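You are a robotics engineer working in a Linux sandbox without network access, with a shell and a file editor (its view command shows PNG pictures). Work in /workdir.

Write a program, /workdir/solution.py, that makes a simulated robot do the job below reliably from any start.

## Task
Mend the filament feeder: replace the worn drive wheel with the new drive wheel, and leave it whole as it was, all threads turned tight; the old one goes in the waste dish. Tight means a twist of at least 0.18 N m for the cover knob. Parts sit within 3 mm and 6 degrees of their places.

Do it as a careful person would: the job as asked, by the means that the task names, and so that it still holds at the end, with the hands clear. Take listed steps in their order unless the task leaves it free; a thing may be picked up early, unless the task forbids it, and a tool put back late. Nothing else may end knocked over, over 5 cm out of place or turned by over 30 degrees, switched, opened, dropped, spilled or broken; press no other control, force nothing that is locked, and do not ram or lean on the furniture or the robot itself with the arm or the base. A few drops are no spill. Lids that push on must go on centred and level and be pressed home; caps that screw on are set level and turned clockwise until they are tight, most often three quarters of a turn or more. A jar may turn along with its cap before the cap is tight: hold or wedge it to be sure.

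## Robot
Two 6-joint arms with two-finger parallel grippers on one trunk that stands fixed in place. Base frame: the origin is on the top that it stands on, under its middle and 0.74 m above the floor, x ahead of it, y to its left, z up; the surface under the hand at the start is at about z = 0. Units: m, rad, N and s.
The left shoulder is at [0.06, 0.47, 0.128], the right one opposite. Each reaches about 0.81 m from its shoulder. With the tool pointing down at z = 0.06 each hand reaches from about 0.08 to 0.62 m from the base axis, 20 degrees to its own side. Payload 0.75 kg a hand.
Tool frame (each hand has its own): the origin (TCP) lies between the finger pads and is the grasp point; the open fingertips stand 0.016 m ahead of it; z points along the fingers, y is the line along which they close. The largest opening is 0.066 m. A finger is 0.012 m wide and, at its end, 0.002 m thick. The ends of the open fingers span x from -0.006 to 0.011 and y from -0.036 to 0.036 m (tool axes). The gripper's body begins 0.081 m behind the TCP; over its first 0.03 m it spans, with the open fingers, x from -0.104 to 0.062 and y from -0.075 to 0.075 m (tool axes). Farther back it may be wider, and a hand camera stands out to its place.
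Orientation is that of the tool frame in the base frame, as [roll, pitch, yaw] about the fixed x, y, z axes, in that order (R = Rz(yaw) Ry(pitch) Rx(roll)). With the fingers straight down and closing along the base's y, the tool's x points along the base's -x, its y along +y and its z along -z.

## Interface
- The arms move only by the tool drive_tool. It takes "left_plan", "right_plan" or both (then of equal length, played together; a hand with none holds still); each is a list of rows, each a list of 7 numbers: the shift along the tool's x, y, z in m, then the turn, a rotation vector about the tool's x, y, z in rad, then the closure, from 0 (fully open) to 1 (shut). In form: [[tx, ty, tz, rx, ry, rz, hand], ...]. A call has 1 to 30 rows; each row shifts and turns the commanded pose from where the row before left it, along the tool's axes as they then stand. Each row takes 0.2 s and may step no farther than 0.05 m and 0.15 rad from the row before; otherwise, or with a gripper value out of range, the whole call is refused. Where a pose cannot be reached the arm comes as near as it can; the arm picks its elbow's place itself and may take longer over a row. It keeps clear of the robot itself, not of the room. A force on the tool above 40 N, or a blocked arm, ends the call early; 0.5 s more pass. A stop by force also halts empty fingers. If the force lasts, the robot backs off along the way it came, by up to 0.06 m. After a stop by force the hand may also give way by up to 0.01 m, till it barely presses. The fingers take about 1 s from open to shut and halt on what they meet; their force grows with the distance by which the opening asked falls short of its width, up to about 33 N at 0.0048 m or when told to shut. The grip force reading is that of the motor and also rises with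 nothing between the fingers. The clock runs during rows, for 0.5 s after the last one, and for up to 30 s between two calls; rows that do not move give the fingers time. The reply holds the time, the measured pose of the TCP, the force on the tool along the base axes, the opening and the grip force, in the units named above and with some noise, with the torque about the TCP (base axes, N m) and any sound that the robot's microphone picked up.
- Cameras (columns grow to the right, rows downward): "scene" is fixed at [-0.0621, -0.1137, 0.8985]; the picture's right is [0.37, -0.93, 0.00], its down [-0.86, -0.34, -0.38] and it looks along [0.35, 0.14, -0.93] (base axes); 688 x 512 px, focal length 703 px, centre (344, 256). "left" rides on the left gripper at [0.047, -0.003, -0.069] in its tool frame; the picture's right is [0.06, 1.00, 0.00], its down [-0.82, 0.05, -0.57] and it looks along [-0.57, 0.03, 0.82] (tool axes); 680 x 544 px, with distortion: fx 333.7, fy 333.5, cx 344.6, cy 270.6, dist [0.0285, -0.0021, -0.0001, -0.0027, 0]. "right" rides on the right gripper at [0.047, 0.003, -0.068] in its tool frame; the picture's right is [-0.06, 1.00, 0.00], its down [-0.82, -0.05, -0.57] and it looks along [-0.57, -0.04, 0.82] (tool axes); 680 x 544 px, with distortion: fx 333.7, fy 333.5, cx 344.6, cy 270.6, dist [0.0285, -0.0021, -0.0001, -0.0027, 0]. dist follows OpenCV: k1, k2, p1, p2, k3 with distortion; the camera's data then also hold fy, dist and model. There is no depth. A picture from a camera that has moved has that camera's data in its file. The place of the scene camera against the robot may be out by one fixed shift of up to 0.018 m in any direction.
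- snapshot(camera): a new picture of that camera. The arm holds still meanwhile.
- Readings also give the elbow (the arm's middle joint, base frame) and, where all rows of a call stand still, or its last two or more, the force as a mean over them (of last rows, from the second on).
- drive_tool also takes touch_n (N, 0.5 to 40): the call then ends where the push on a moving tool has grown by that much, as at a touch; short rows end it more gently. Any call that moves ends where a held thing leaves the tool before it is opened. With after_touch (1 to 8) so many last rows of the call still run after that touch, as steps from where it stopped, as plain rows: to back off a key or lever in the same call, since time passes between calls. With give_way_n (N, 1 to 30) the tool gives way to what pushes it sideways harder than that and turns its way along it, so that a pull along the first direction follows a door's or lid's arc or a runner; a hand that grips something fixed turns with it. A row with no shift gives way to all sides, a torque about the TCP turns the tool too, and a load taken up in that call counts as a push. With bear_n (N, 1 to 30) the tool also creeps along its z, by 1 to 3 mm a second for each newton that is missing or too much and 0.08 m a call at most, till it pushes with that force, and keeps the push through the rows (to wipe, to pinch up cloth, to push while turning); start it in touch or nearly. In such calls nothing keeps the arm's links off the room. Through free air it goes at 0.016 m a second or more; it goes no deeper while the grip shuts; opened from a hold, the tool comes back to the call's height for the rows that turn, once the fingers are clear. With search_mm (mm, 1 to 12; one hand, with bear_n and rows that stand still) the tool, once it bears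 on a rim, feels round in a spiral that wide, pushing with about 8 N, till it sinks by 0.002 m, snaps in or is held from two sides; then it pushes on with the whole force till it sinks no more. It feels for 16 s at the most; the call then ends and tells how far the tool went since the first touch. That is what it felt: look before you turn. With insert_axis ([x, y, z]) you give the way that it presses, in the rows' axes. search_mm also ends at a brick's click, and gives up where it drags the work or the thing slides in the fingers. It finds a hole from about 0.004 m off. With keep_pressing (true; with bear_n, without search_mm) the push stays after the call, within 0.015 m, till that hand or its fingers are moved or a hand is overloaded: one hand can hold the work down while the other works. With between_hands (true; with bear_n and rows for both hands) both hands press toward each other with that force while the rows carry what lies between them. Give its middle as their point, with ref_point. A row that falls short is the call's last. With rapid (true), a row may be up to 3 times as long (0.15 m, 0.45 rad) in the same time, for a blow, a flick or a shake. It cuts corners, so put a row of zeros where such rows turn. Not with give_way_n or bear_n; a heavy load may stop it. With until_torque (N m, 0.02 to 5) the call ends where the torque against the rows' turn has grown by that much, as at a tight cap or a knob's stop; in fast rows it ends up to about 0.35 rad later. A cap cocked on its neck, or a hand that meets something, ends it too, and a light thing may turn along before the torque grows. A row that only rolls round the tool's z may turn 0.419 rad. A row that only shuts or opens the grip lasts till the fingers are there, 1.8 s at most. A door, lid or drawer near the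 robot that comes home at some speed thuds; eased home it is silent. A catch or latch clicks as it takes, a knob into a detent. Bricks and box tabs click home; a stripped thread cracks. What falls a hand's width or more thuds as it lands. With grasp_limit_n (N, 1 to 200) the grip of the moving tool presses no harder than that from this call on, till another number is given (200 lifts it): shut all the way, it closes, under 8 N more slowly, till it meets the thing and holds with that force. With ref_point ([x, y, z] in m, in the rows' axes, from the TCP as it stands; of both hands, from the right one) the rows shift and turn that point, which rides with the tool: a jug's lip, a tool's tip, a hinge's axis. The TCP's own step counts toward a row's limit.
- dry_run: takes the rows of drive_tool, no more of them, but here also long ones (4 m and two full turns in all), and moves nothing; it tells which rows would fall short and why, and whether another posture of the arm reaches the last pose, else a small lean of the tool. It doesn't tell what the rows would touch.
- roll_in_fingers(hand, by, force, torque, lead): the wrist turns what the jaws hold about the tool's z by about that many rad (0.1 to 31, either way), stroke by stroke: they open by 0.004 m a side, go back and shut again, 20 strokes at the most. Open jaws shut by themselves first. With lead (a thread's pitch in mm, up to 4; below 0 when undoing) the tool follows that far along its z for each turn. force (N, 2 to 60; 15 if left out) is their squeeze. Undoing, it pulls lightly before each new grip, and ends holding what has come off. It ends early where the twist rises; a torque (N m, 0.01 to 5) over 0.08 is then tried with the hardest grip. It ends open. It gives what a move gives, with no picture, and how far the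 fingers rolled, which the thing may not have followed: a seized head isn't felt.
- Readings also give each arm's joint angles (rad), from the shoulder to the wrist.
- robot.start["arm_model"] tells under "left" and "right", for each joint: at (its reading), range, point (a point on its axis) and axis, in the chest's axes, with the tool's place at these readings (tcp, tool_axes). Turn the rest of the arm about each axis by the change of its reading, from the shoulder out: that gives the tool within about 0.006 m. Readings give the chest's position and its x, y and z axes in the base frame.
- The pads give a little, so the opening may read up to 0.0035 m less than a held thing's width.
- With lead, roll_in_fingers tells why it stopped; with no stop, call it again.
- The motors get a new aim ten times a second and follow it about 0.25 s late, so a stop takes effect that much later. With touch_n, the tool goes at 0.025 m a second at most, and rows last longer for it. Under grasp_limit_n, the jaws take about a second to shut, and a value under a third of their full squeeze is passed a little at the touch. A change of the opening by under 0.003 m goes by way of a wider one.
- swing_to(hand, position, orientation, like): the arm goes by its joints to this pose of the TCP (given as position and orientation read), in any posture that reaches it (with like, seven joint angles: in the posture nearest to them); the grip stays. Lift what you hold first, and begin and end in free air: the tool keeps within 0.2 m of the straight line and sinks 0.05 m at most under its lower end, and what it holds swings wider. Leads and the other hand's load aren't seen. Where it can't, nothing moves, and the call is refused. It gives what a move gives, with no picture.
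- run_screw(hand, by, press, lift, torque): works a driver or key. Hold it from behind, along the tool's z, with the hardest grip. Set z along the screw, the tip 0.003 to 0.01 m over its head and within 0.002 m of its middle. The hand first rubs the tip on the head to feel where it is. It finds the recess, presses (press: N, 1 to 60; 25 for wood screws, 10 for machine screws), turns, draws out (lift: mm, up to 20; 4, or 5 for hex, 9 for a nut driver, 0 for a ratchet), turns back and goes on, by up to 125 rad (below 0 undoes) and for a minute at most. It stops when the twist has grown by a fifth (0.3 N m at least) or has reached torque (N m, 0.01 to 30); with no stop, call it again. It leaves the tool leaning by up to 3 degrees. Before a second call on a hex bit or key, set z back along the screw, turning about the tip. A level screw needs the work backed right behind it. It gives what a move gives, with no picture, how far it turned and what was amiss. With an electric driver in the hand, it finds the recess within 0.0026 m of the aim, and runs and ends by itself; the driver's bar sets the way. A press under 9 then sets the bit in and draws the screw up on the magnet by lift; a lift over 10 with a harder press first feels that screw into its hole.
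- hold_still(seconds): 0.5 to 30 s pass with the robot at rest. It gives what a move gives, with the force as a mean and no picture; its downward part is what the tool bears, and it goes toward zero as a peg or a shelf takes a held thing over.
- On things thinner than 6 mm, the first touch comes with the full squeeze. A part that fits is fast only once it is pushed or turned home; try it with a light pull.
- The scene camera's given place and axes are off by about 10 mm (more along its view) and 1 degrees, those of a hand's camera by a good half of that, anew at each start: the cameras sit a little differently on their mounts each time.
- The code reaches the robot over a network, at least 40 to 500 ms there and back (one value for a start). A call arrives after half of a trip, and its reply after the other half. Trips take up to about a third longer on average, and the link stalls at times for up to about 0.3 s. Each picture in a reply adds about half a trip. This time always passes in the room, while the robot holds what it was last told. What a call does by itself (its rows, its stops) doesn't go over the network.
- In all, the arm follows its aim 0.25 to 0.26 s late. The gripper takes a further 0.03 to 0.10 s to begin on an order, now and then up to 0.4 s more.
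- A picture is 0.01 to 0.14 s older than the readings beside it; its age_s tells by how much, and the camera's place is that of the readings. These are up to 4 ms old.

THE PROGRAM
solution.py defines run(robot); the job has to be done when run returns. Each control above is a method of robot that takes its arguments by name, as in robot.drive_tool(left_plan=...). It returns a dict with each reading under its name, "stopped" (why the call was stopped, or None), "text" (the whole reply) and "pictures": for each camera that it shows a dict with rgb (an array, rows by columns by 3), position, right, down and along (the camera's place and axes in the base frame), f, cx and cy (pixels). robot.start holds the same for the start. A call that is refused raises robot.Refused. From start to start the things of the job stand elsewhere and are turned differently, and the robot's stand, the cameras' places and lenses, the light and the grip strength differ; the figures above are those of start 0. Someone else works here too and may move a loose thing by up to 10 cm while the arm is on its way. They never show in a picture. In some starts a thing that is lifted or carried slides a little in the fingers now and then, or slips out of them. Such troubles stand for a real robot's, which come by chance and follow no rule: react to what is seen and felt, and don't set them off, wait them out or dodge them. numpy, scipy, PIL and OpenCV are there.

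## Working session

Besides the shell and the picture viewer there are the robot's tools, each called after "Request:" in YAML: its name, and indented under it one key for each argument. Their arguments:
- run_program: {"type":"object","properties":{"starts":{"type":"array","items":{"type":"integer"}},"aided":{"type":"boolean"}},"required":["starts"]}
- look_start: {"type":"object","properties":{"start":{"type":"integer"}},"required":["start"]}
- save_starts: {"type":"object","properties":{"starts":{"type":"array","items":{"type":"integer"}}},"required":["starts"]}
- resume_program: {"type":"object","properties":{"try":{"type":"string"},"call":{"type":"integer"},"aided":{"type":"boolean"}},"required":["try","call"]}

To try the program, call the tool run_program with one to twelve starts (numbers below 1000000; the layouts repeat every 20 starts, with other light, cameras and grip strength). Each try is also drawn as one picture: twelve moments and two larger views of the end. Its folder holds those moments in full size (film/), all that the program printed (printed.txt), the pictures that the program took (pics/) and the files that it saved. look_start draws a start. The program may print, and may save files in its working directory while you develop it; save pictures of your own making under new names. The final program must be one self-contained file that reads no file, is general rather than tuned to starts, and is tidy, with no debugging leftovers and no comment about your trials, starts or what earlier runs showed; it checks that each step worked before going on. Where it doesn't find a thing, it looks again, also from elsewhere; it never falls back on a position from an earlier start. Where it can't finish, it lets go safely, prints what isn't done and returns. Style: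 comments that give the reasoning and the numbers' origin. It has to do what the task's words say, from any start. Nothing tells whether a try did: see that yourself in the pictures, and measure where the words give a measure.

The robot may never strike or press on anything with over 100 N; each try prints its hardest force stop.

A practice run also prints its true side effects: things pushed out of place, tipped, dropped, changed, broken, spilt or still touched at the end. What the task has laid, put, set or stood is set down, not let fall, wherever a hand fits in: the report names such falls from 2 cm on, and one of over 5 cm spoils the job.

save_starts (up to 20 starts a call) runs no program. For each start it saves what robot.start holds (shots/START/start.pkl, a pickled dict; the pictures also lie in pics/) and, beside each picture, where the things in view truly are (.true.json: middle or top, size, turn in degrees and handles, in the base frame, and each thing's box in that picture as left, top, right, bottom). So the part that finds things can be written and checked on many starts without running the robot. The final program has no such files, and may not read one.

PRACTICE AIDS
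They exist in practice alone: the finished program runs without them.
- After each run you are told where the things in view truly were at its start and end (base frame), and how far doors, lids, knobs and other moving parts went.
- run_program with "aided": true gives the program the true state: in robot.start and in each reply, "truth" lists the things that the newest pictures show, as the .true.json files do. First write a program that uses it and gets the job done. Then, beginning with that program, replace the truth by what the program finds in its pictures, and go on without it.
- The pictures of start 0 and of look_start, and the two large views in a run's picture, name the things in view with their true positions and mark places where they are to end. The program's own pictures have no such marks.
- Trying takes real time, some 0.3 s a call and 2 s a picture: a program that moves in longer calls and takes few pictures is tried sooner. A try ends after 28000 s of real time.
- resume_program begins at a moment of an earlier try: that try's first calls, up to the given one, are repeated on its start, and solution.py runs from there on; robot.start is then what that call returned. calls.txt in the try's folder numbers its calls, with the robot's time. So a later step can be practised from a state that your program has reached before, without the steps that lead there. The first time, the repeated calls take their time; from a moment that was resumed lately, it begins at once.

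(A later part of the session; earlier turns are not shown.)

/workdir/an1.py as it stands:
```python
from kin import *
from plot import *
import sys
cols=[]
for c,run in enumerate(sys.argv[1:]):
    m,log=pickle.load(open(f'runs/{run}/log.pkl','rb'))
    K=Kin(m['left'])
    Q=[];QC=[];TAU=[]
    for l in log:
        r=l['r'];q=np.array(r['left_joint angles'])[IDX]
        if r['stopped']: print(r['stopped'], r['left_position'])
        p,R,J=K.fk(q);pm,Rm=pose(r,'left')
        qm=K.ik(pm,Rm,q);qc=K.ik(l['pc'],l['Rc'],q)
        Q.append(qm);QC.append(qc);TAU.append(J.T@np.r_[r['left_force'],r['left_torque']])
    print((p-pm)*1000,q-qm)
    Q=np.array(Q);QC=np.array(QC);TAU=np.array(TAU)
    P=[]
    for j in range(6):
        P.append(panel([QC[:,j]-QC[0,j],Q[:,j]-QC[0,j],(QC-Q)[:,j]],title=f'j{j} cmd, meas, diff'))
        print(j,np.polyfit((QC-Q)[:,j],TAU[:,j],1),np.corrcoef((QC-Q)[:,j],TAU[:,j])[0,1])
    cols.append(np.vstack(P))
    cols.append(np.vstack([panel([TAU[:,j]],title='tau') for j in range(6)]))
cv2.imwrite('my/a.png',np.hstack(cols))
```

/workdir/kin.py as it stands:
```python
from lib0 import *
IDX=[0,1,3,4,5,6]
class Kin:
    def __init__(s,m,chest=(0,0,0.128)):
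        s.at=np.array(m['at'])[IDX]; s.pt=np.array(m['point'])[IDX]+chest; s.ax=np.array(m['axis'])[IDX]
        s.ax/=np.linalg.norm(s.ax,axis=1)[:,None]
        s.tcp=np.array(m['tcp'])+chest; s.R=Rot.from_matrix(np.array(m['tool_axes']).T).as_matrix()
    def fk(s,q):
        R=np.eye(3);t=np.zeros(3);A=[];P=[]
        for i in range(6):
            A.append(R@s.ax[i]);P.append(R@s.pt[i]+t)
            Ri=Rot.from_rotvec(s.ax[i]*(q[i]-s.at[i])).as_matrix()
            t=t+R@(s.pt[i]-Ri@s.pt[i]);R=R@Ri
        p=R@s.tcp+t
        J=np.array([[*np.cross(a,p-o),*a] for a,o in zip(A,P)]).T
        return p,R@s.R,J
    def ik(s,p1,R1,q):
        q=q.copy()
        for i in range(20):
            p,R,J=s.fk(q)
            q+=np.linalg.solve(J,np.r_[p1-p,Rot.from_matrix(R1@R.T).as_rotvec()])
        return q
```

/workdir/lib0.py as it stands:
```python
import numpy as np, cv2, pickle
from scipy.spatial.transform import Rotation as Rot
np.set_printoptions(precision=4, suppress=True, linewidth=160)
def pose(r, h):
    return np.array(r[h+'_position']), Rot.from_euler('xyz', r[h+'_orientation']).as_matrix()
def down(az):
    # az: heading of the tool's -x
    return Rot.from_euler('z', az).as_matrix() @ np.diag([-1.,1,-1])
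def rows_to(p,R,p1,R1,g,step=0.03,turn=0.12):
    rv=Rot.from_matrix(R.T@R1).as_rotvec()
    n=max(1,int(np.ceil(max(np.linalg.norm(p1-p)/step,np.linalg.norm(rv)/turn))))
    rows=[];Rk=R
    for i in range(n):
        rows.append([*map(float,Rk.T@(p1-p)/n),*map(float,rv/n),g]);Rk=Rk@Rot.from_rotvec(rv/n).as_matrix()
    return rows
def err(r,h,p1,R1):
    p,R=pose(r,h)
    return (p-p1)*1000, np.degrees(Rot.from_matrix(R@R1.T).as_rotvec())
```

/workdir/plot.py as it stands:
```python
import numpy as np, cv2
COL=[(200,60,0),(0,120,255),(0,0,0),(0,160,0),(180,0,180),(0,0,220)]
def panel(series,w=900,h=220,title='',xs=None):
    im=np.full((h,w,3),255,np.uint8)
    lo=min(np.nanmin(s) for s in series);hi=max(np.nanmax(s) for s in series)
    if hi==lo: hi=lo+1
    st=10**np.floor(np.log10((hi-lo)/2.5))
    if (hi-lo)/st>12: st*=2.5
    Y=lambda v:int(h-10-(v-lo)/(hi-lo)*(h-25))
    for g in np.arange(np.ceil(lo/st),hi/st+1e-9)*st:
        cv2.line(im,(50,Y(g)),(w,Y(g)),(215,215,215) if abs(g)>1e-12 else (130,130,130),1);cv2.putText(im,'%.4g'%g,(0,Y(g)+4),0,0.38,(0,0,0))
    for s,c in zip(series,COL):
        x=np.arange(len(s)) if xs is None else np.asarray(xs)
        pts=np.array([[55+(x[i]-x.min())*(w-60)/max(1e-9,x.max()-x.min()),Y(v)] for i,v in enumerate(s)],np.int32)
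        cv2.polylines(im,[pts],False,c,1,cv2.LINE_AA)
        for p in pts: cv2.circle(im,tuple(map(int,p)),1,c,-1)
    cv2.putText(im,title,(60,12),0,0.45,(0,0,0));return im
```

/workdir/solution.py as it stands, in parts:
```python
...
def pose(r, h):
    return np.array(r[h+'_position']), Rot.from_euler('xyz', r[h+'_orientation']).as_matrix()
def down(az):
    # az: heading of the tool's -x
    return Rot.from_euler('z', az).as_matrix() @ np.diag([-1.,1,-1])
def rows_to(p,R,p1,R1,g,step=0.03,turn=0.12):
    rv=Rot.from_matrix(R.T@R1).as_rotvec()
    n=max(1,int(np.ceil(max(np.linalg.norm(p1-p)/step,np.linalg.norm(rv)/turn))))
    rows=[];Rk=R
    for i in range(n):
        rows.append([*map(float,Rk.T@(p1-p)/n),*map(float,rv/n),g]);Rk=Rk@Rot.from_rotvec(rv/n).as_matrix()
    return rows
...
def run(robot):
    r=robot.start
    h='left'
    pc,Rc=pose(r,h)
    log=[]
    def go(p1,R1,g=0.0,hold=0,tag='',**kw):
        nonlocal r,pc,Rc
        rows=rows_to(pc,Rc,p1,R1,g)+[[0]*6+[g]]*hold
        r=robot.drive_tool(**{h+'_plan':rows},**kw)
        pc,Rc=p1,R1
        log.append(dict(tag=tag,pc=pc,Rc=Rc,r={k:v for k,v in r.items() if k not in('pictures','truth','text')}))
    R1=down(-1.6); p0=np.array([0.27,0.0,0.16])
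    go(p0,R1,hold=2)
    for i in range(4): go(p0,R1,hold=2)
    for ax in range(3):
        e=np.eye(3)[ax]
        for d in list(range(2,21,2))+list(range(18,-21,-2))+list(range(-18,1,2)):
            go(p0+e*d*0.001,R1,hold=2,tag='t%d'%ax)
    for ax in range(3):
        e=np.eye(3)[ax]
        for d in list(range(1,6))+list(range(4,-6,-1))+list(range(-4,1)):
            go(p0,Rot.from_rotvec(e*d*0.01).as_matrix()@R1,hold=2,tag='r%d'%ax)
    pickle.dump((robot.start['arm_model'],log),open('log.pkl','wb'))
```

View /workdir/my/a.png

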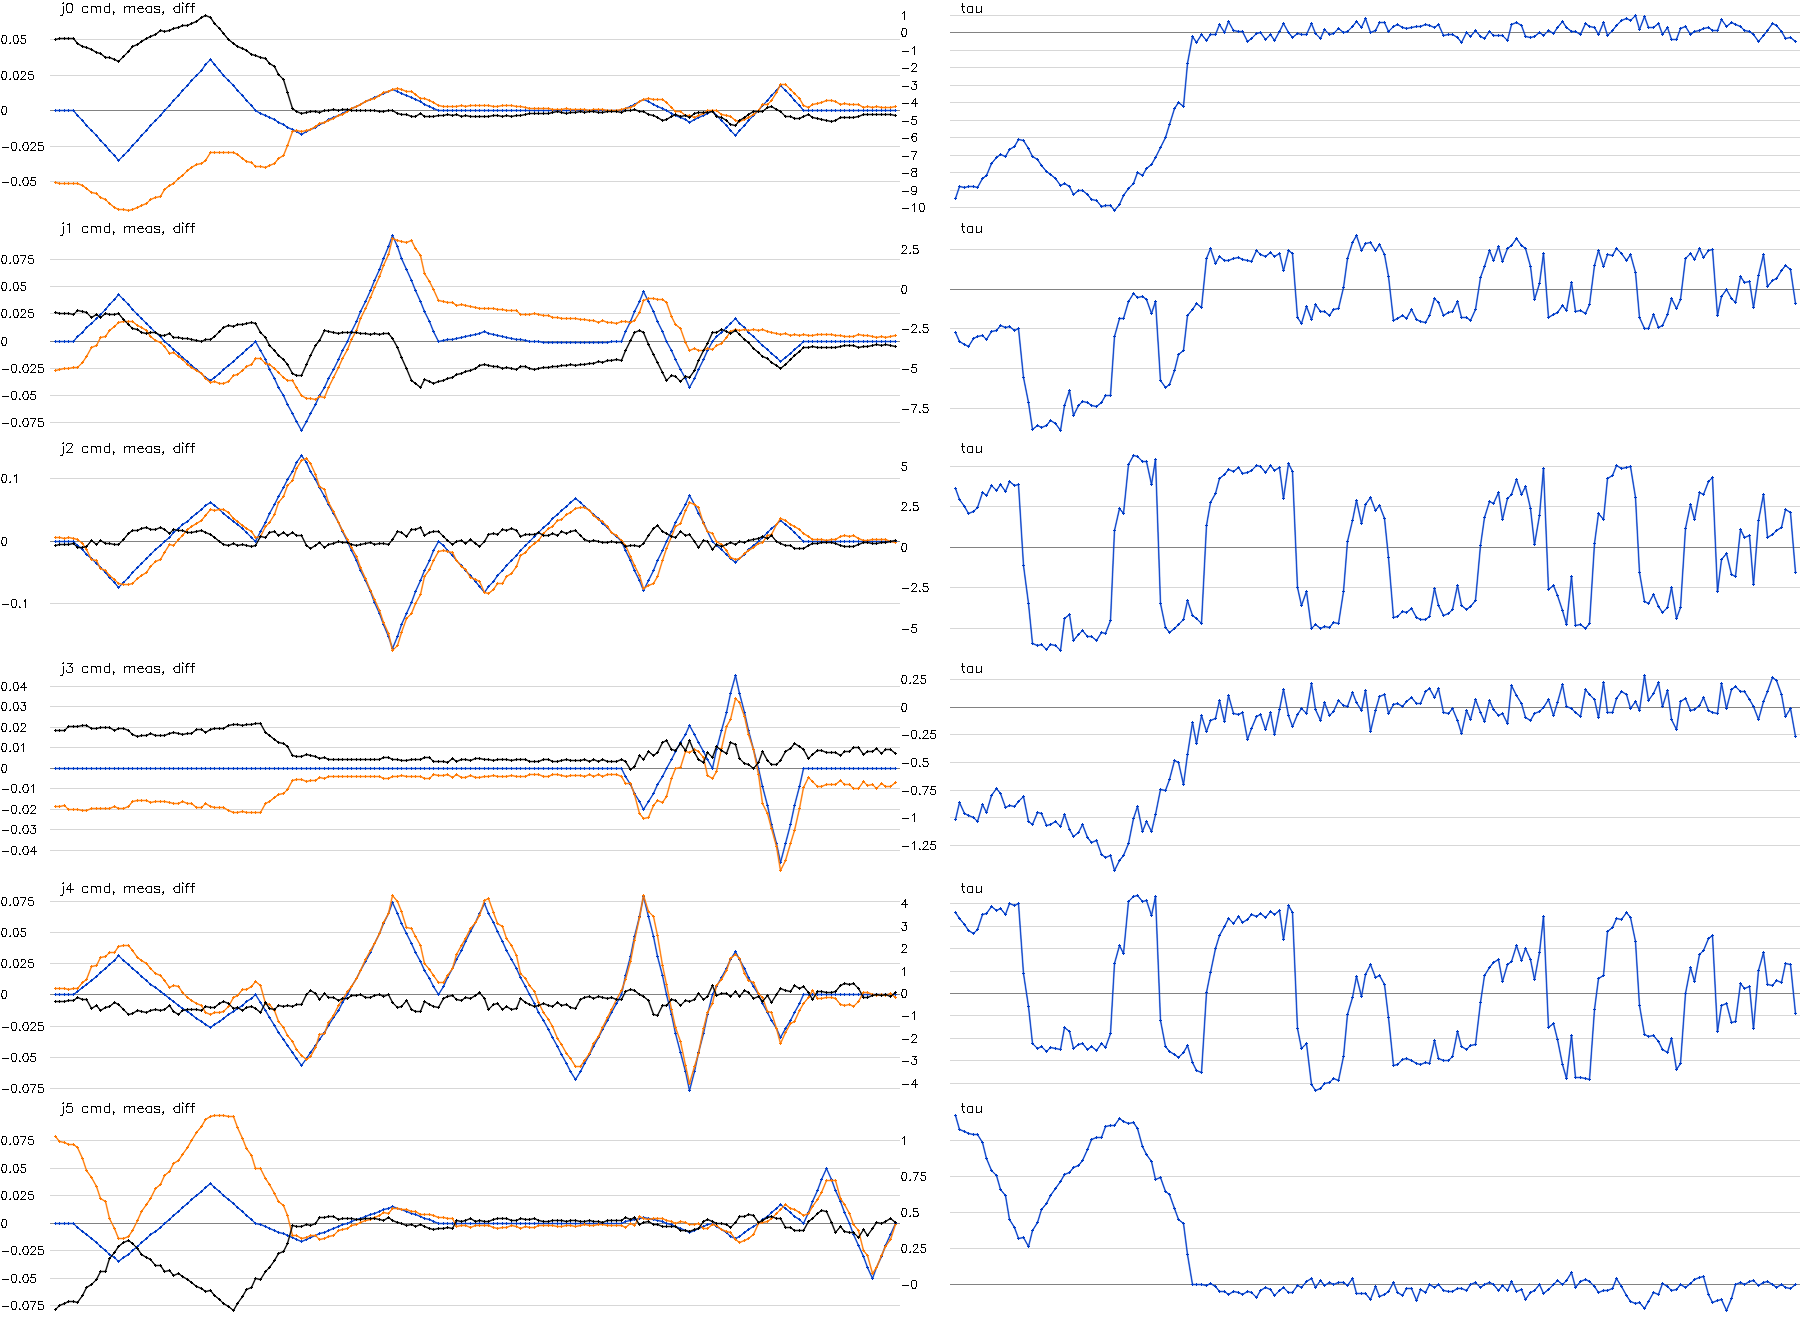

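```bash
cd /workdir; python3 - <<'EOF'
s=open('solution.py').read()
s=s.replace("    pc,Rc=pose(r,h)\n","    pc,Rc=pose(r,h)\n    p,R=pose(r,'right'); robot.drive_tool(right_plan=rows_to(p,R,np.array([0.33,-0.45,0.25]),down(0),0.0))\n")
open('solution.py','w').write(s)
EOF
```

```text
(no output)
```

Request:
run_program:
  starts: [0,1]

```text
start 0: the program ran to its end; ended at 266 s after 186 calls; force stops 0; side effects: none; picture: runs/004_start0/film.png
truly, at the start (base frame, m): filament feeder middle [0.204, 0.061, 0.05], turned 53.0 degrees; new drive wheel middle [0.347, 0.132, 0.008], turned 132.0 degrees; feeder cover middle [0.205, 0.06, 0.082], turned 53.0 degrees; cover knob middle [0.22, 0.048, 0.092], turned 53.0 degrees; worn drive wheel middle [0.204, 0.061, 0.068], turned 53.0 degrees; waste top [0.293, -0.105, 0.004], turned 18.0 degrees; waste dish middle [0.293, -0.105, 0.011], turned 18.0 degrees; spares dish middle [0.24, 0.253, 0.007], turned 99.0 degrees
truly, at the end (base frame, m): filament feeder middle [0.204, 0.061, 0.05], turned 53.0 degrees; new drive wheel middle [0.347, 0.132, 0.008], turned 132.0 degrees; feeder cover middle [0.205, 0.06, 0.082], turned 53.0 degrees; cover knob middle [0.22, 0.048, 0.092], turned 53.0 degrees; worn drive wheel middle [0.204, 0.061, 0.068], turned 53.0 degrees; waste top [0.293, -0.105, 0.004], turned 18.0 degrees; waste dish middle [0.293, -0.105, 0.011], turned 18.0 degrees; spares dish middle [0.24, 0.253, 0.007], turned 99.0 degrees; green wiping cloth middle [0.294, -0.732, 0.023], its own corners [[0.333, -0.837, 0.002], [0.329, -0.749, 0.001], [0.229, -0.653, 0.001], [0.322, -0.778, 0.024]], 18% lying open

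start 1: the program ran to its end; ended at 252 s after 186 calls; force stops 0; side effects: none; picture: runs/004_start1/film.png
truly, at the start (base frame, m): filament feeder middle [0.211, -0.014, 0.05], turned 120.0 degrees; new drive wheel middle [0.227, 0.134, 0.008], turned 85.0 degrees; feeder cover middle [0.212, -0.013, 0.082], turned 120.0 degrees; cover knob middle [0.228, -0.004, 0.092], turned 120.0 degrees; worn drive wheel middle [0.211, -0.014, 0.068], turned 120.0 degrees; waste top [0.269, -0.185, 0.004], turned 72.0 degrees; waste dish middle [0.269, -0.185, 0.011], turned 72.0 degrees; spares dish middle [0.325, 0.2, 0.007], turned 67.0 degrees
truly, at the end (base frame, m): filament feeder middle [0.211, -0.014, 0.05], turned 120.0 degrees; new drive wheel middle [0.227, 0.134, 0.008], turned 85.0 degrees; feeder cover middle [0.212, -0.013, 0.082], turned 120.0 degrees; cover knob middle [0.228, -0.004, 0.092], turned 120.0 degrees; worn drive wheel middle [0.211, -0.014, 0.068], turned 120.0 degrees; waste top [0.269, -0.185, 0.004], turned 72.0 degrees; waste dish middle [0.269, -0.185, 0.011], turned 72.0 degrees; spares dish middle [0.325, 0.2, 0.007], turned 67.0 degrees; green wiping cloth middle [0.344, -0.732, 0.023], its own corners [[0.383, -0.837, 0.002], [0.379, -0.749, 0.001], [0.279, -0.653, 0.001], [0.372, -0.778, 0.024]], 18% lying open
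```

```bash
cd /workdir; sed -i "s/^    cols.append(np.vstack(\[panel(\[TAU.*//" an1.py; python3 an1.py 004_start0 004_start1
```

```text
[-0.2229 -0.2796  0.0315] [ 0.0002  0.0015 -0.0026  0.0012  0.0018 -0.001 ]
0 [-59.4185  -0.1206] -0.48235331632099193
1 [65.3258  1.3821] 0.5518843983705759
2 [-348.6163    0.6876] -0.7816384255706247
3 [ 4.9191 -0.0334] 0.0679748013355311
4 [349.9583   0.4662] 0.5937959888139817
5 [-5.167  -0.0196] -0.5430202193030531
[ 0.2919 -0.0358 -0.1596] [-0.0007 -0.      0.0006  0.0006 -0.0013  0.0011]
0 [-54.5422  -0.1203] -0.40582642835129923
1 [56.3003  1.0547] 0.5100765601279963
2 [-386.2109    0.1001] -0.8704245097319079
3 [-6.5793  0.0649] -0.12488893882293153
4 [408.8255  -0.1059] 0.6721845953691683
5 [-4.6386 -0.0081] -0.5534124992965513
```

View /workdir/my/a.png

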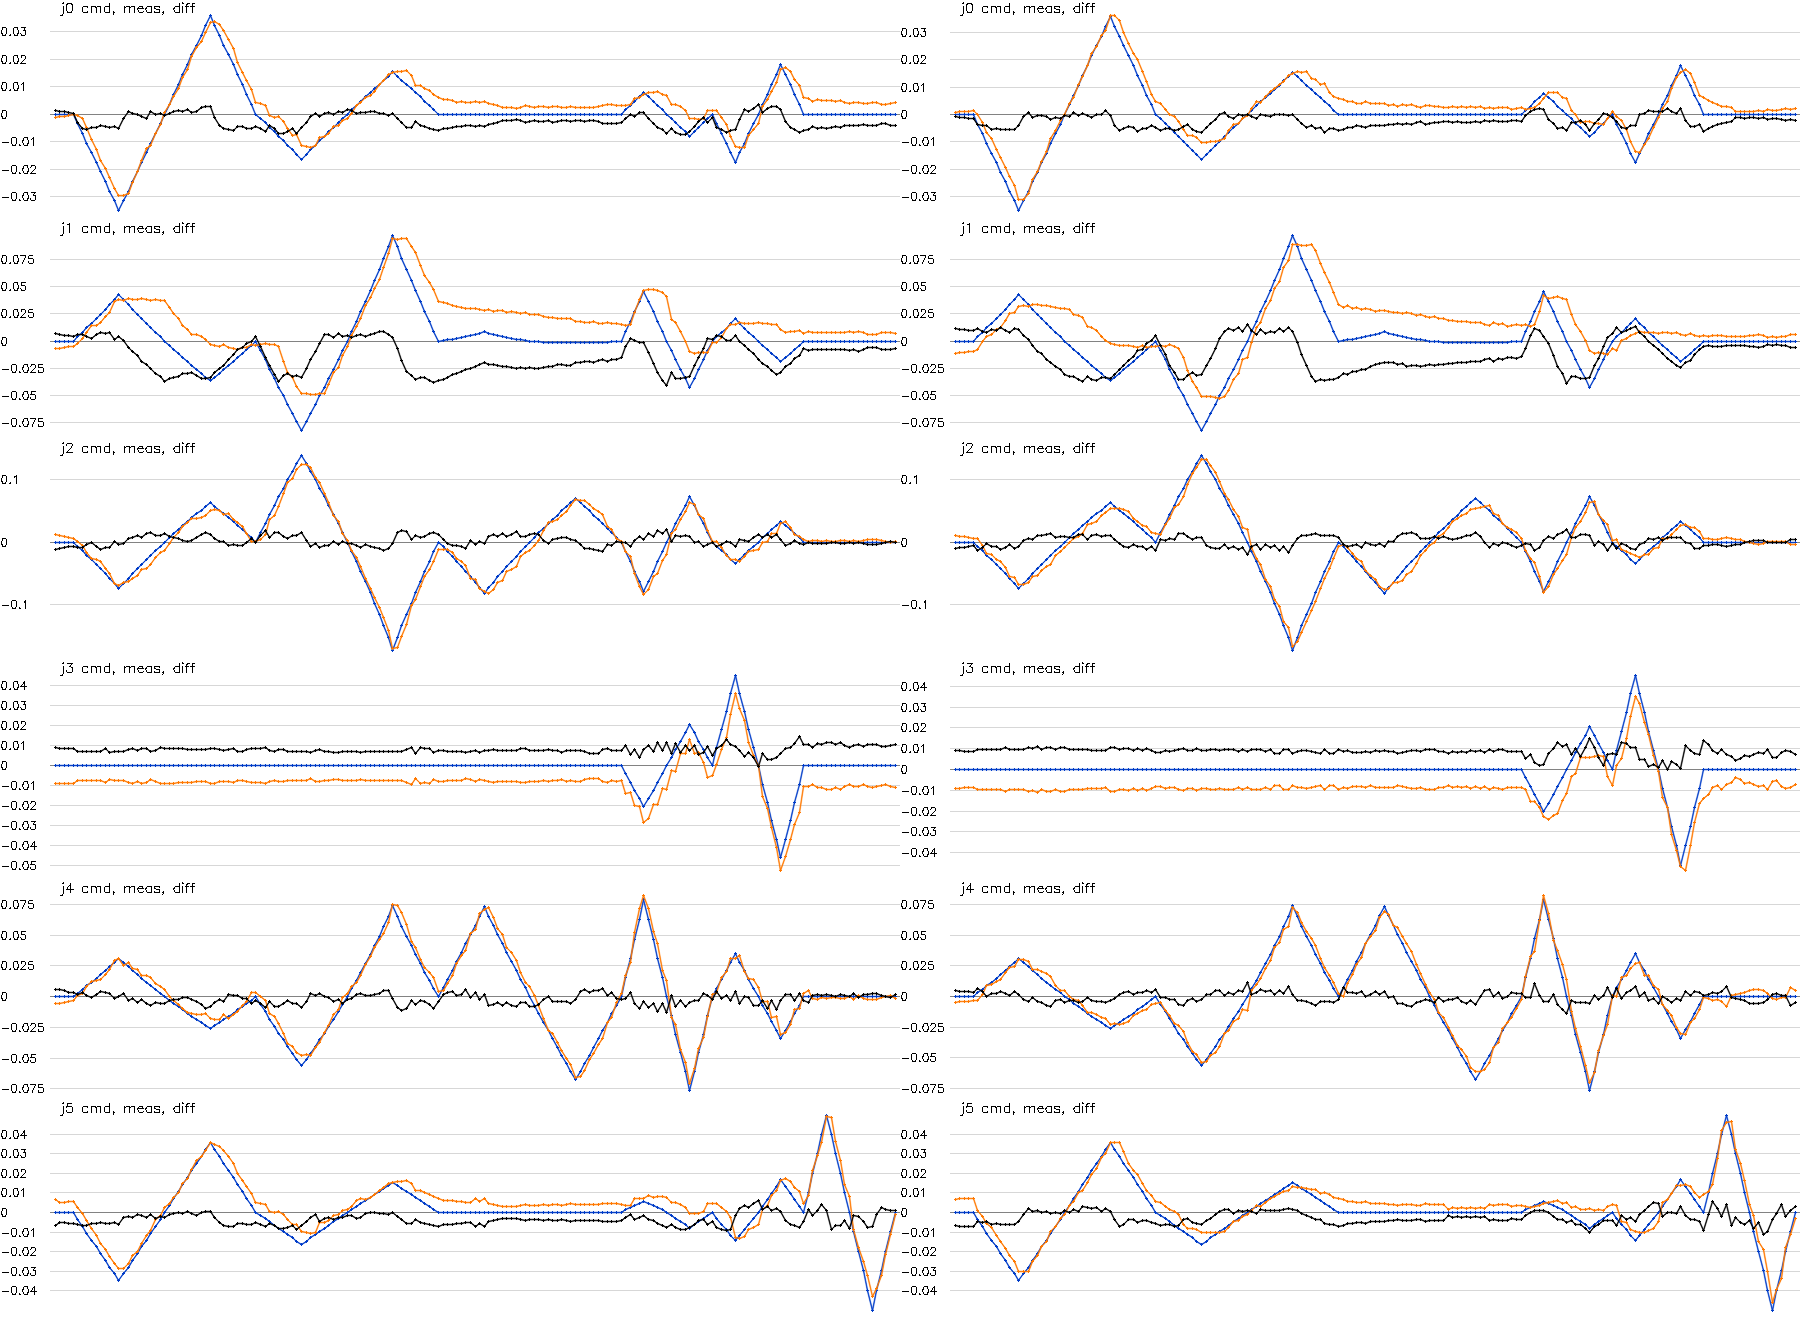

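```bash
cd /workdir
python3 -c "
import cv2,numpy as np,pickle
from lib0 import *
out=[]
for s in range(0,12):
  row=[]
  d=pickle.load(open(f'shots/{s}/start.pkl','rb'))
  for h in ('left','right'):
    c=d['pictures'][h]; p,R=pose(d,h)
    if s<6: print(s,h,R.T@(c['position']-p),R.T@c['along'],R.T@c['right'],c['f'],c['fy'],c['cx'],c['cy'],c['dist'])
    im=cv2.imread(f'shots/{s}/pics/000_{h}.png')
    row.append(im[170:300,170:510])
  out.append(np.hstack(row))
cv2.imwrite('my/a.png',np.hstack([np.vstack(out[:6]),np.vstack(out[6:])]))
im=cv2.imread('runs/002_start0/pics/011_left.png')
cv2.imwrite('my/b.png',cv2.resize(im[0:320,180:500],None,fx=4,fy=4,interpolation=cv2.INTER_CUBIC))
"
```

```text
0 left [ 0.0473 -0.0028 -0.0688] [-0.5738  0.0349  0.8183] [0.0607 0.9981 0.    ] 333.7 333.5 344.6 270.6 [ 0.0285 -0.0021 -0.0001 -0.0027  0.    ]
0 right [ 0.0471  0.003  -0.0681] [-0.5736 -0.0341  0.8184] [-0.0591  0.9983  0.0002] 333.7 333.5 344.6 270.6 [ 0.0285 -0.0021 -0.0001 -0.0027  0.    ]
1 left [ 0.0465 -0.0025 -0.069 ] [-0.5749  0.035   0.8175] [ 0.0598  0.9983 -0.0008] 333.7 333.5 344.6 270.6 [ 0.0285 -0.0021 -0.0001 -0.0027  0.    ]
1 right [ 0.0472  0.0027 -0.0677] [-0.5735 -0.0321  0.8186] [-0.0595  0.9982 -0.0025] 333.7 333.5 344.6 270.6 [ 0.0285 -0.0021 -0.0001 -0.0027  0.    ]
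2 left [ 0.0472 -0.0022 -0.0689] [-0.5748  0.035   0.8176] [ 0.0592  0.9982 -0.0011] 333.7 333.5 344.6 270.6 [ 0.0285 -0.0021 -0.0001 -0.0027  0.    ]
2 right [ 0.0469  0.0026 -0.068 ] [-0.5744 -0.0336  0.8179] [-0.061   0.9982 -0.0019] 333.7 333.5 344.6 270.6 [ 0.0285 -0.0021 -0.0001 -0.0027  0.    ]
3 left [ 0.0466 -0.0029 -0.0691] [-0.5739  0.0339  0.8182] [ 0.0587  0.9983 -0.    ] 333.7 333.5 344.6 270.6 [ 0.0285 -0.0021 -0.0001 -0.0027  0.    ]
3 right [ 0.0472  0.0028 -0.0679] [-0.5749 -0.0354  0.8175] [-0.0602  0.9981  0.0008] 333.7 333.5 344.6 270.6 [ 0.0285 -0.0021 -0.0001 -0.0027  0.    ]
4 left [ 0.0474 -0.0032 -0.0692] [-0.5747  0.0345  0.8176] [ 0.0591  0.9983 -0.0005] 333.7 333.5 344.6 270.6 [ 0.0285 -0.0021 -0.0001 -0.0027  0.    ]
4 right [ 0.0469  0.0029 -0.0678] [-0.5742 -0.0341  0.8181] [-0.06    0.9982 -0.0005] 333.7 333.5 344.6 270.6 [ 0.0285 -0.0021 -0.0001 -0.0027  0.    ]
5 left [ 0.0478 -0.0028 -0.0688] [-0.5739  0.0346  0.8182] [0.0609 0.9982 0.0005] 333.7 333.5 344.6 270.6 [ 0.0285 -0.0021 -0.0001 -0.0027  0.    ]
5 right [ 0.0473  0.0029 -0.0678] [-0.5742 -0.0329  0.818 ] [-0.0595  0.9982 -0.0016] 333.7 333.5 344.6 270.6 [ 0.0285 -0.0021 -0.0001 -0.0027  0.    ]
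```

View /workdir/my/a.png

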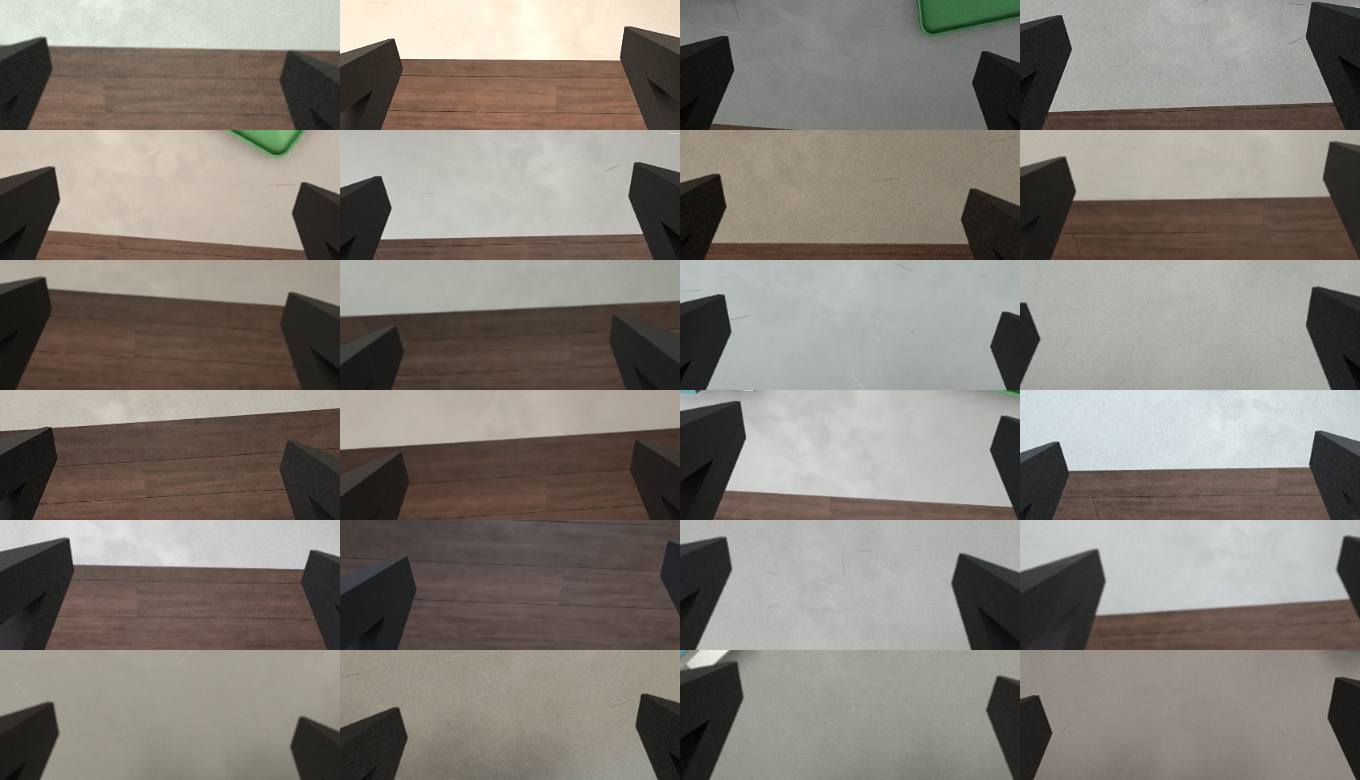

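View /workdir/my/b.png

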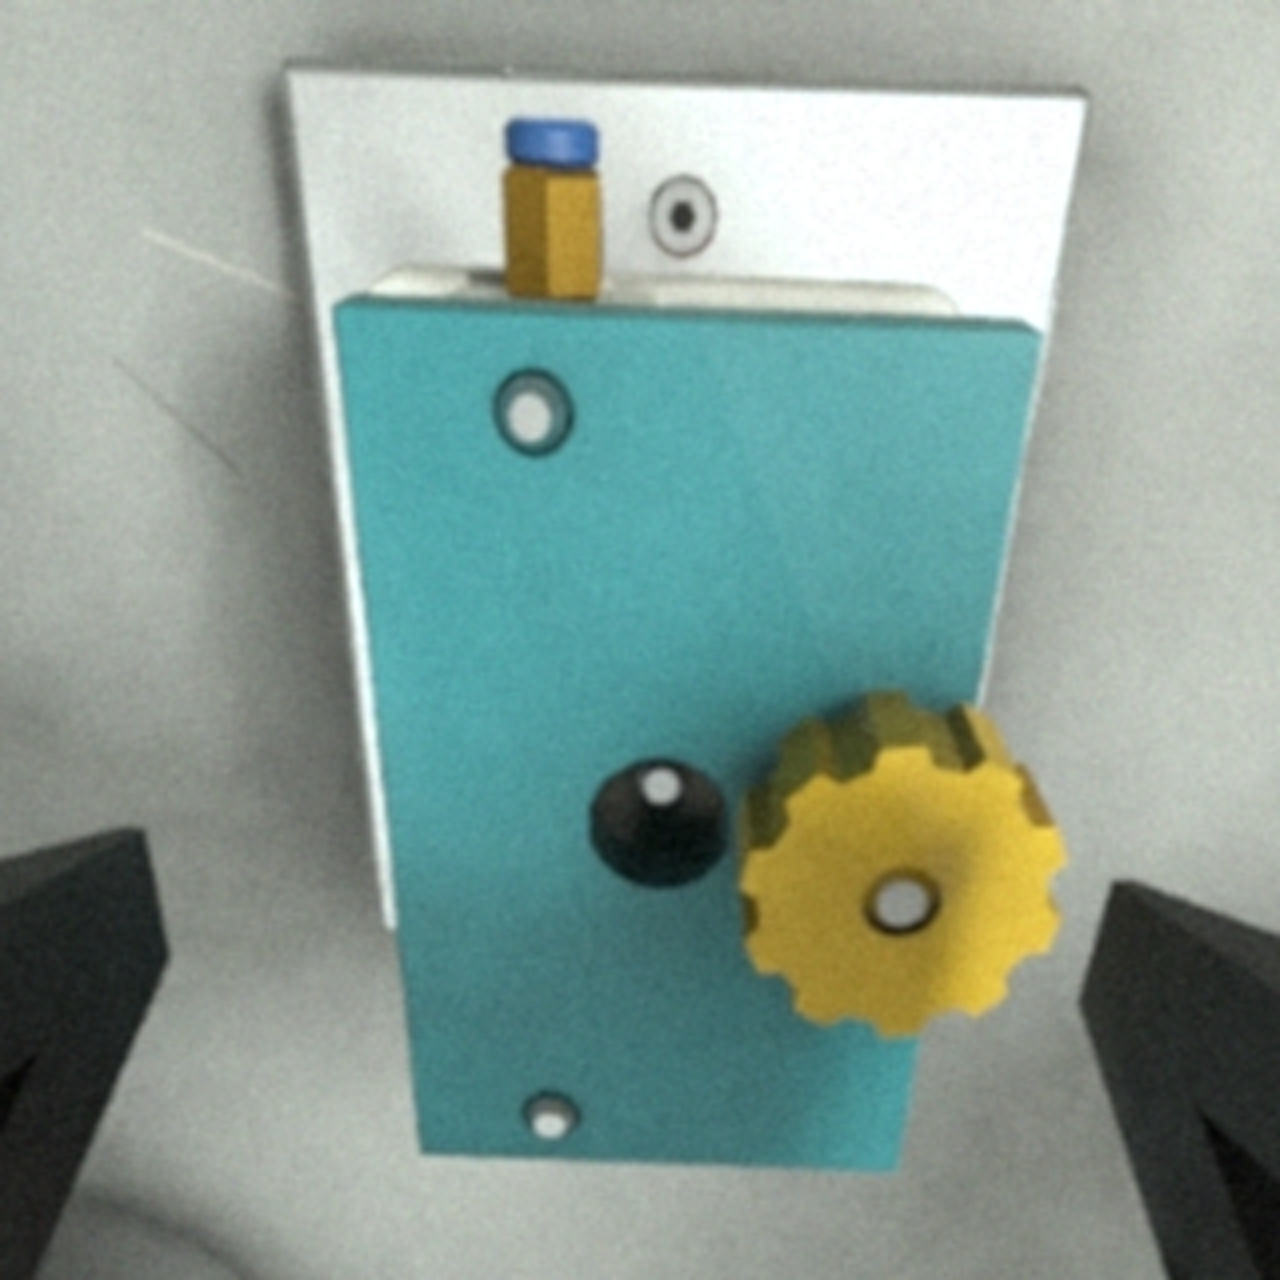

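```bash
cd /workdir; cat > fing.py <<'EOF'
from lib0 import *
from scipy.optimize import least_squares
from scipy.ndimage import map_coordinates, gaussian_filter
def K_of(c): return np.array([[c['f'],0,c['cx']],[0,c['fy'],c['cy']],[0,0,1]]),np.array(c['dist'],float)
def undist(c,uv):
    K,D=K_of(c); return cv2.undistortPoints(np.asarray(uv,float).reshape(-1,1,2),K,D).reshape(-1,2)
def line(g,c,a,b,rng=4):
    a,b=np.array(a,float),np.array(b,float);d=(b-a)/np.linalg.norm(b-a);n=np.array([-d[1],d[0]])
    P=a+np.linspace(0,1,25)[:,None]*(b-a);s=np.arange(-rng,rng+.01,.25)
    X=P[:,None]+s[None,:,None]*n
    v=map_coordinates(g,[X[...,1],X[...,0]],order=3);gr=np.abs(np.gradient(v,axis=1));k=gr[:,1:-1].argmax(1)+1
    i=np.arange(len(P));y0,y1,y2=gr[i,k-1],gr[i,k],gr[i,k+1]
    o=s[k]+.25*np.clip(.5*(y0-y2)/(y0-2*y1+y2-1e-9),-1,1)
    U=undist(c,P+o[:,None]*n).astype(np.float32)
    vx,vy,x0,y0=cv2.fitLine(U*333,cv2.DIST_HUBER,0.3,.001,.001).ravel()
    return np.cross([x0/333,y0/333,1],[x0/333+vx,y0/333+vy,1])
def feats(c,g):
    # crude: template match on start-0 look
    out=[]
    for side,(A,B,O,I) in enumerate([((215.5,206.6),(222,239),(100,236),(160,370)),((459.5,220),(449.6,250),(560,262),(490,385))]):
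        A,B,O,I=map(np.array,(A,B,O,I))
        m=np.zeros((544,680),np.float32);cv2.fillPoly(m,[np.array([A,B,I,[O[0],I[1]],O],np.int32)],1)
        x,y=A.astype(int);t=cv2.GaussianBlur(m,(0,0),1)[y-15:y+60,x-35:x+35]
        w=-np.log(g+10)[y-15-45:y+60+45,x-35-50:x+35+50].astype(np.float32)
        res=cv2.matchTemplate(w,t,cv2.TM_CCOEFF_NORMED);_,mx,_,loc=cv2.minMaxLoc(res);sh=np.array(loc)-(50,45)
        A,B,O,I=A+sh,B+sh,O+sh,I+sh
        l1=line(g,c,A+(O-A)*.08,A+(O-A)*.4,6);l2=line(g,c,A+(B-A)*.15,A+(B-A)*.85);l3=line(g,c,B+(I-B)*.04,B+(I-B)*.35,6)
        a=np.cross(l1,l2);b=np.cross(l2,l3)
        out.append((a[:2]/a[2],b[:2]/b[2],l1,l3,mx))
    return out
if __name__=='__main__':
  rows=[]
  for s in range(20):
    d=pickle.load(open(f'shots/{s}/start.pkl','rb'))
    for h in('left','right'):
        c=d['pictures'][h];p,R=pose(d,h)
        g=gaussian_filter(c['rgb'].astype(float).mean(2),0.8)
        if h=='right':
            g=g[:,::-1].copy()
            g=np.roll(g,10,1); c=dict(c,cx=679-c['cx']+10,dist=c['dist']*[1,1,1,-1,1])
        Rc=np.array([[0.06,0.9982,0],[-0.8171,0.049,-0.5744],[-0.574,0.0345,0.818]]).T
        Rc=Rot.from_matrix(Rc).as_matrix(); t0=np.array([0.047,-0.003,-0.069 if h=='left' else -0.068])
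        F=feats(c,g)
        obs=np.array([F[0][0],F[0][1],F[1][0],F[1][1]])
        def res(x):
            w=x[3]
            P=np.array([[w,-.033,.016],[-w,-.033,.016],[w,.033,.016],[-w,.033,.016]])
            Q=(P-t0-x[:3])@Rc
            return ((Q[:,:2]/Q[:,2:])-obs).ravel()*333
        o=least_squares(res,[0,0,0,.005])
        # edges on the pad plane
        e=[]
        for k,y in((0,-.033),(1,.033)):
            for l in (F[k][2],F[k][3]):
                n=Rc@l; dirv=np.cross(n,[0,1,0]); e.append(dirv[0]/dirv[2])
        rows.append(np.r_[o.x*1000,np.abs(o.fun).max(),e]); print(s,h,rows[-1].round(2),round(min(F[0][4],F[1][4]),2))
  rows=np.array(rows);ok=rows[:,4]<1.2
  print(ok.sum(),rows[ok].mean(0),rows[ok].std(0))
EOF
python3 fing.py
```

```text
0 left [-2.67  2.15  1.07  5.44  2.51 -0.35  0.17 -0.29  0.17] 0.87
0 right [-3.23 -1.28 -5.83  5.26  0.47 -0.33  0.16 -0.32  0.16] 0.89
1 left [-3.37 -0.67  3.17  5.22  0.94 -0.35  0.15 -0.33  0.2 ] 0.99
1 right [-5.38 -1.48  3.21  5.22  0.34 -0.33  0.17 -0.32  0.19] 0.99
2 left [-6.9   2.45 -1.39  5.21  0.92 -0.29  0.17 -0.31  0.18] 0.84
2 right [ 7.   -3.76 -5.39  3.75  7.23 -0.58  0.12 -0.26  0.16] 0.87
3 left [-1.49  1.72 -0.94  5.18  6.03 -0.16  0.17 -0.46  0.17] 0.86
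3 right [ 1.07 -0.05  2.44  4.84  4.72 -0.28  0.14 -0.25  0.17] 0.89
4 left [-7.13 -3.69 -1.93  5.22  1.28 -0.31  0.16 -0.3   0.2 ] 0.86
4 right [-7.99  6.31  3.78  5.01  0.3  -0.23  0.2  -0.24  0.17] 0.97
5 left [-0.04 -0.44  5.29  5.23  0.73 -0.37  0.13 -0.36  0.2 ] 0.99
5 right [-1.13  1.54  1.52  5.22  0.39 -0.36  0.16 -0.35  0.17] 0.99
6 left [-4.52  0.18  5.26  5.27  0.4  -0.34  0.16 -0.33  0.19] 0.99
6 right [-11.41  -1.41  -2.57   5.17   0.7   -0.28   0.18  -0.27   0.22] 0.98
7 left [-2.16  2.7   5.09  5.26  0.38 -0.35  0.19 -0.35  0.16] 0.98
7 right [-10.8    1.38   3.72   5.16   0.34  -0.3    0.2   -0.29   0.19] 0.92
8 left [-7.94 -1.62 12.09  5.23  0.83 -0.34  0.16 -0.33  0.2 ] 0.98
8 right [-10.68  -5.2   11.99   5.2    0.39  -0.32   0.17  -0.3    0.22] 0.94
9 left [-10.89  -3.4    3.76   5.17   0.85  -0.3    0.18  -0.28   0.21] 0.98
9 right [-4.39 -1.68  5.27  5.29  1.44 -0.35  0.17 -0.33  0.18] 0.87
10 left [-5.1   3.7  -5.1   5.16  1.17 -0.31  0.18 -0.31  0.18] 0.99
10 right [-7.37  7.45 -1.83  5.11  0.66 -0.3   0.22 -0.31  0.15] 0.99
11 left [-10.73  -2.55   3.45   5.12   0.52  -0.29   0.18  -0.28   0.21] 0.96
11 right [-11.25  -1.03  14.75   5.22   0.79  -0.33   0.17  -0.31   0.21] 0.96
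12 left [-7.87  6.01 -0.86  5.18  0.38 -0.3   0.2  -0.31  0.16] 0.99
12 right [ -0.22  -5.7  -13.59   5.17   0.39  -0.34   0.12  -0.31   0.19] 0.97
13 left [-4.81  0.63  4.18  5.24  0.45 -0.34  0.17 -0.34  0.17] 0.98
13 right [-4.39  0.77 -0.99  5.19  2.27 -0.33  0.17 -0.32  0.19] 0.94
14 left [-6.32  0.13  2.2   5.22  1.45 -0.32  0.15 -0.31  0.2 ] 0.99
14 right [  3.21  -2.28 -12.65   5.25   0.4   -0.36   0.15  -0.34   0.16] 0.89
15 left [-5.16  3.63  7.89  5.25  0.81 -0.34  0.18 -0.35  0.15] 0.99
15 right [-12.13   3.56   7.94   5.25   0.34  -0.28   0.2   -0.29   0.19] 0.97
16 left [-0.29 -3.32 -0.48  5.32  1.64 -0.37  0.11 -0.34  0.2 ] 0.97
16 right [-1.2  -9.32  1.75  5.26  0.47 -0.39  0.08 -0.33  0.21] 0.89
17 left [-7.59  3.9   9.13  5.03  0.97 -0.24  0.18 -0.24  0.19] 0.93
17 right [ 1.83 -1.03  1.32  4.27  3.45 -0.5   0.13 -0.28  0.19] 0.94
18 left [ 1.08  5.72  6.81  5.31  0.88 -0.37  0.18 -0.38  0.16] 0.92
18 right [-1.27 -6.07  4.8   5.25  0.82 -0.38  0.11 -0.34  0.23] 0.94
19 left [ 0.39  0.21  0.9   5.25  0.21 -0.36  0.15 -0.35  0.18] 0.99
19 right [-6.48 -2.73  6.76  5.18  0.36 -0.34  0.16 -0.32  0.21] 0.97
30 [-5.4318  0.1396  2.7808  5.202   0.5864 -0.3252  0.1666 -0.3171  0.1877] [4.2477 3.9182 6.3139 0.0667 0.2512 0.0371 0.0278 0.0325 0.022 ]
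```

```bash
cd /workdir; cat lib0.py > solution.py; cat >> solution.py <<'EOF'
def run(robot):
    r=robot.start
    T={o['name']:o for o in r['truth']}
    f=T['filament feeder']; c=np.array(f['centre']); yaw=np.radians(f['yaw'])
    cmd={h:pose(r,h) for h in('left','right')}
    log=[]
    def go(h,p1,R1,g=0.0,hold=2):
        nonlocal r
        rows=rows_to(*cmd[h],np.array(p1),R1,g)+[[0]*6+[g]]*hold
        for i in range(0,len(rows),30):
            r=robot.drive_tool(**{h+'_plan':rows[i:i+30]})
            if r['stopped']: print(r['stopped'])
        cmd[h]=(np.array(p1),R1)
    def snap(h,tag):
        s=robot.snapshot(camera=h)
        log.append(dict(tag=tag,h=h,pic=s['pictures'][h],r={k:v for k,v in r.items() if k not in('pictures','truth','text')}))
    go('right',[0.33,-0.45,0.25],down(0))
    az=yaw-np.pi
    h='left'
    for d in (0,-0.5,0,0.5,1.0,1.5,2.0):
        go(h,[c[0],c[1],0.15],down(az+d)); snap(h,'roll')
    for z in (0.15,0.19,0.17,0.15,0.13,0.15):
        go(h,[c[0],c[1],z],down(az)); snap(h,'z')
    for dx,dy in ((0.02,0),(0,0),(-0.02,0),(0,0),(0,0.02),(0,0),(0,-0.02),(0,0)):
        go(h,[c[0]+dx,c[1]+dy,0.14],down(az)); snap(h,'xy')
    go(h,[c[0],c[1],0.15],down(az+np.pi/2))
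    R=down(az+np.pi/2)
    go(h,c+[0,0,0.1]+R[:,0]*0.07,R)
    go(h,c+[0,0,0.02]+R[:,0]*0.075,R);snap(h,'side')
    go(h,c+[0,0,0.12]+R[:,0]*0.07,R)
    go(h,[0.3,0.25,0.15],down(-0.6));snap(h,'fingers')
    go(h,[0.3,0.25,0.15],down(-0.6),0.5,8);snap(h,'fingers')
    go(h,[0.3,0.25,0.15],down(-0.6),0.8,8);snap(h,'fingers')
    pickle.dump((robot.start['arm_model'],f,log),open('log.pkl','wb'))
EOF
```

```text
(no output)
```

Request:
run_program:
  starts: [6,19]
  aided: true

```text
start 6: the program ran to its end; ended at 70 s after 54 calls; force stops 0; side effects: none; picture: runs/005_start6/film.png
truly, at the start (base frame, m): filament feeder middle [0.356, -0.095, 0.05], turned 88.0 degrees; new drive wheel middle [0.234, 0.176, 0.008], turned 68.0 degrees; feeder cover middle [0.357, -0.095, 0.082], turned 88.0 degrees; cover knob middle [0.376, -0.096, 0.092], turned 88.0 degrees; worn drive wheel middle [0.356, -0.095, 0.068], turned 88.0 degrees; waste top [0.308, -0.247, 0.004], turned 54.0 degrees; waste dish middle [0.308, -0.247, 0.011], turned 54.0 degrees; spares dish middle [0.356, 0.165, 0.007], turned 109.0 degrees
truly, at the end (base frame, m): filament feeder middle [0.356, -0.095, 0.05], turned 88.0 degrees; new drive wheel middle [0.234, 0.176, 0.008], turned 68.0 degrees; feeder cover middle [0.357, -0.095, 0.082], turned 88.0 degrees; cover knob middle [0.376, -0.096, 0.092], turned 88.0 degrees; worn drive wheel middle [0.356, -0.095, 0.068], turned 88.0 degrees; waste top [0.308, -0.247, 0.004], turned 54.0 degrees; waste dish middle [0.308, -0.247, 0.011], turned 54.0 degrees; spares dish middle [0.356, 0.165, 0.007], turned 109.0 degrees; green wiping cloth middle [0.394, -0.782, 0.023], its own corners [[0.433,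 -0.887, 0.002], [0.429, -0.799, 0.001], [0.329, -0.703, 0.001], [0.421, -0.828, 0.024]], 18% lying open

start 19: the program ran to its end; ended at 56 s after 54 calls; force stops 0; side effects: none; picture: runs/005_start19/film.png
truly, at the start (base frame, m): filament feeder middle [0.367, -0.028, 0.05], turned 122.0 degrees; new drive wheel middle [0.289, 0.228, 0.014], turned -78.0 degrees; feeder cover middle [0.368, -0.028, 0.082], turned 122.0 degrees; cover knob middle [0.385, -0.017, 0.092], turned 122.0 degrees; worn drive wheel middle [0.367, -0.028, 0.068], turned 122.0 degrees; waste top [0.3, -0.206, 0.004], turned 82.0 degrees; waste dish middle [0.3, -0.206, 0.011], turned 82.0 degrees; spares dish middle [0.3, 0.188, 0.007], turned 64.0 degrees
truly, at the end (base frame, m): filament feeder middle [0.367, -0.028, 0.05], turned 122.0 degrees; new drive wheel middle [0.289, 0.228, 0.014], turned -78.0 degrees; feeder cover middle [0.368, -0.028, 0.082], turned 122.0 degrees; cover knob middle [0.385, -0.017, 0.092], turned 122.0 degrees; worn drive wheel middle [0.367, -0.028, 0.068], turned 122.0 degrees; waste top [0.3, -0.206, 0.004], turned 82.0 degrees; spares dish middle [0.3, 0.188, 0.007], turned 64.0 degrees; waste dish middle [0.3, -0.206, 0.011], turned 82.0 degrees; green wiping cloth middle [0.394, -0.732, 0.023], its own corners [[0.433, -0.837, 0.002], [0.429, -0.749, 0.001], [0.329, -0.653, 0.001], [0.422, -0.778, 0.024]], 18% lying open
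```

```bash
cd /workdir; python3 -c "
import cv2,numpy as np,pickle
ims=[]
for run in ('005_start6','005_start19'):
    m,f,log=pickle.load(open(f'runs/{run}/log.pkl','rb'))
    ims+=[log[i]['pic']['rgb'][...,::-1] for i in (5,21,23)]
cv2.imwrite('my/a.png',np.vstack([np.hstack(ims[:3]),np.hstack(ims[3:])]))
"
```

```text
(no output)
```

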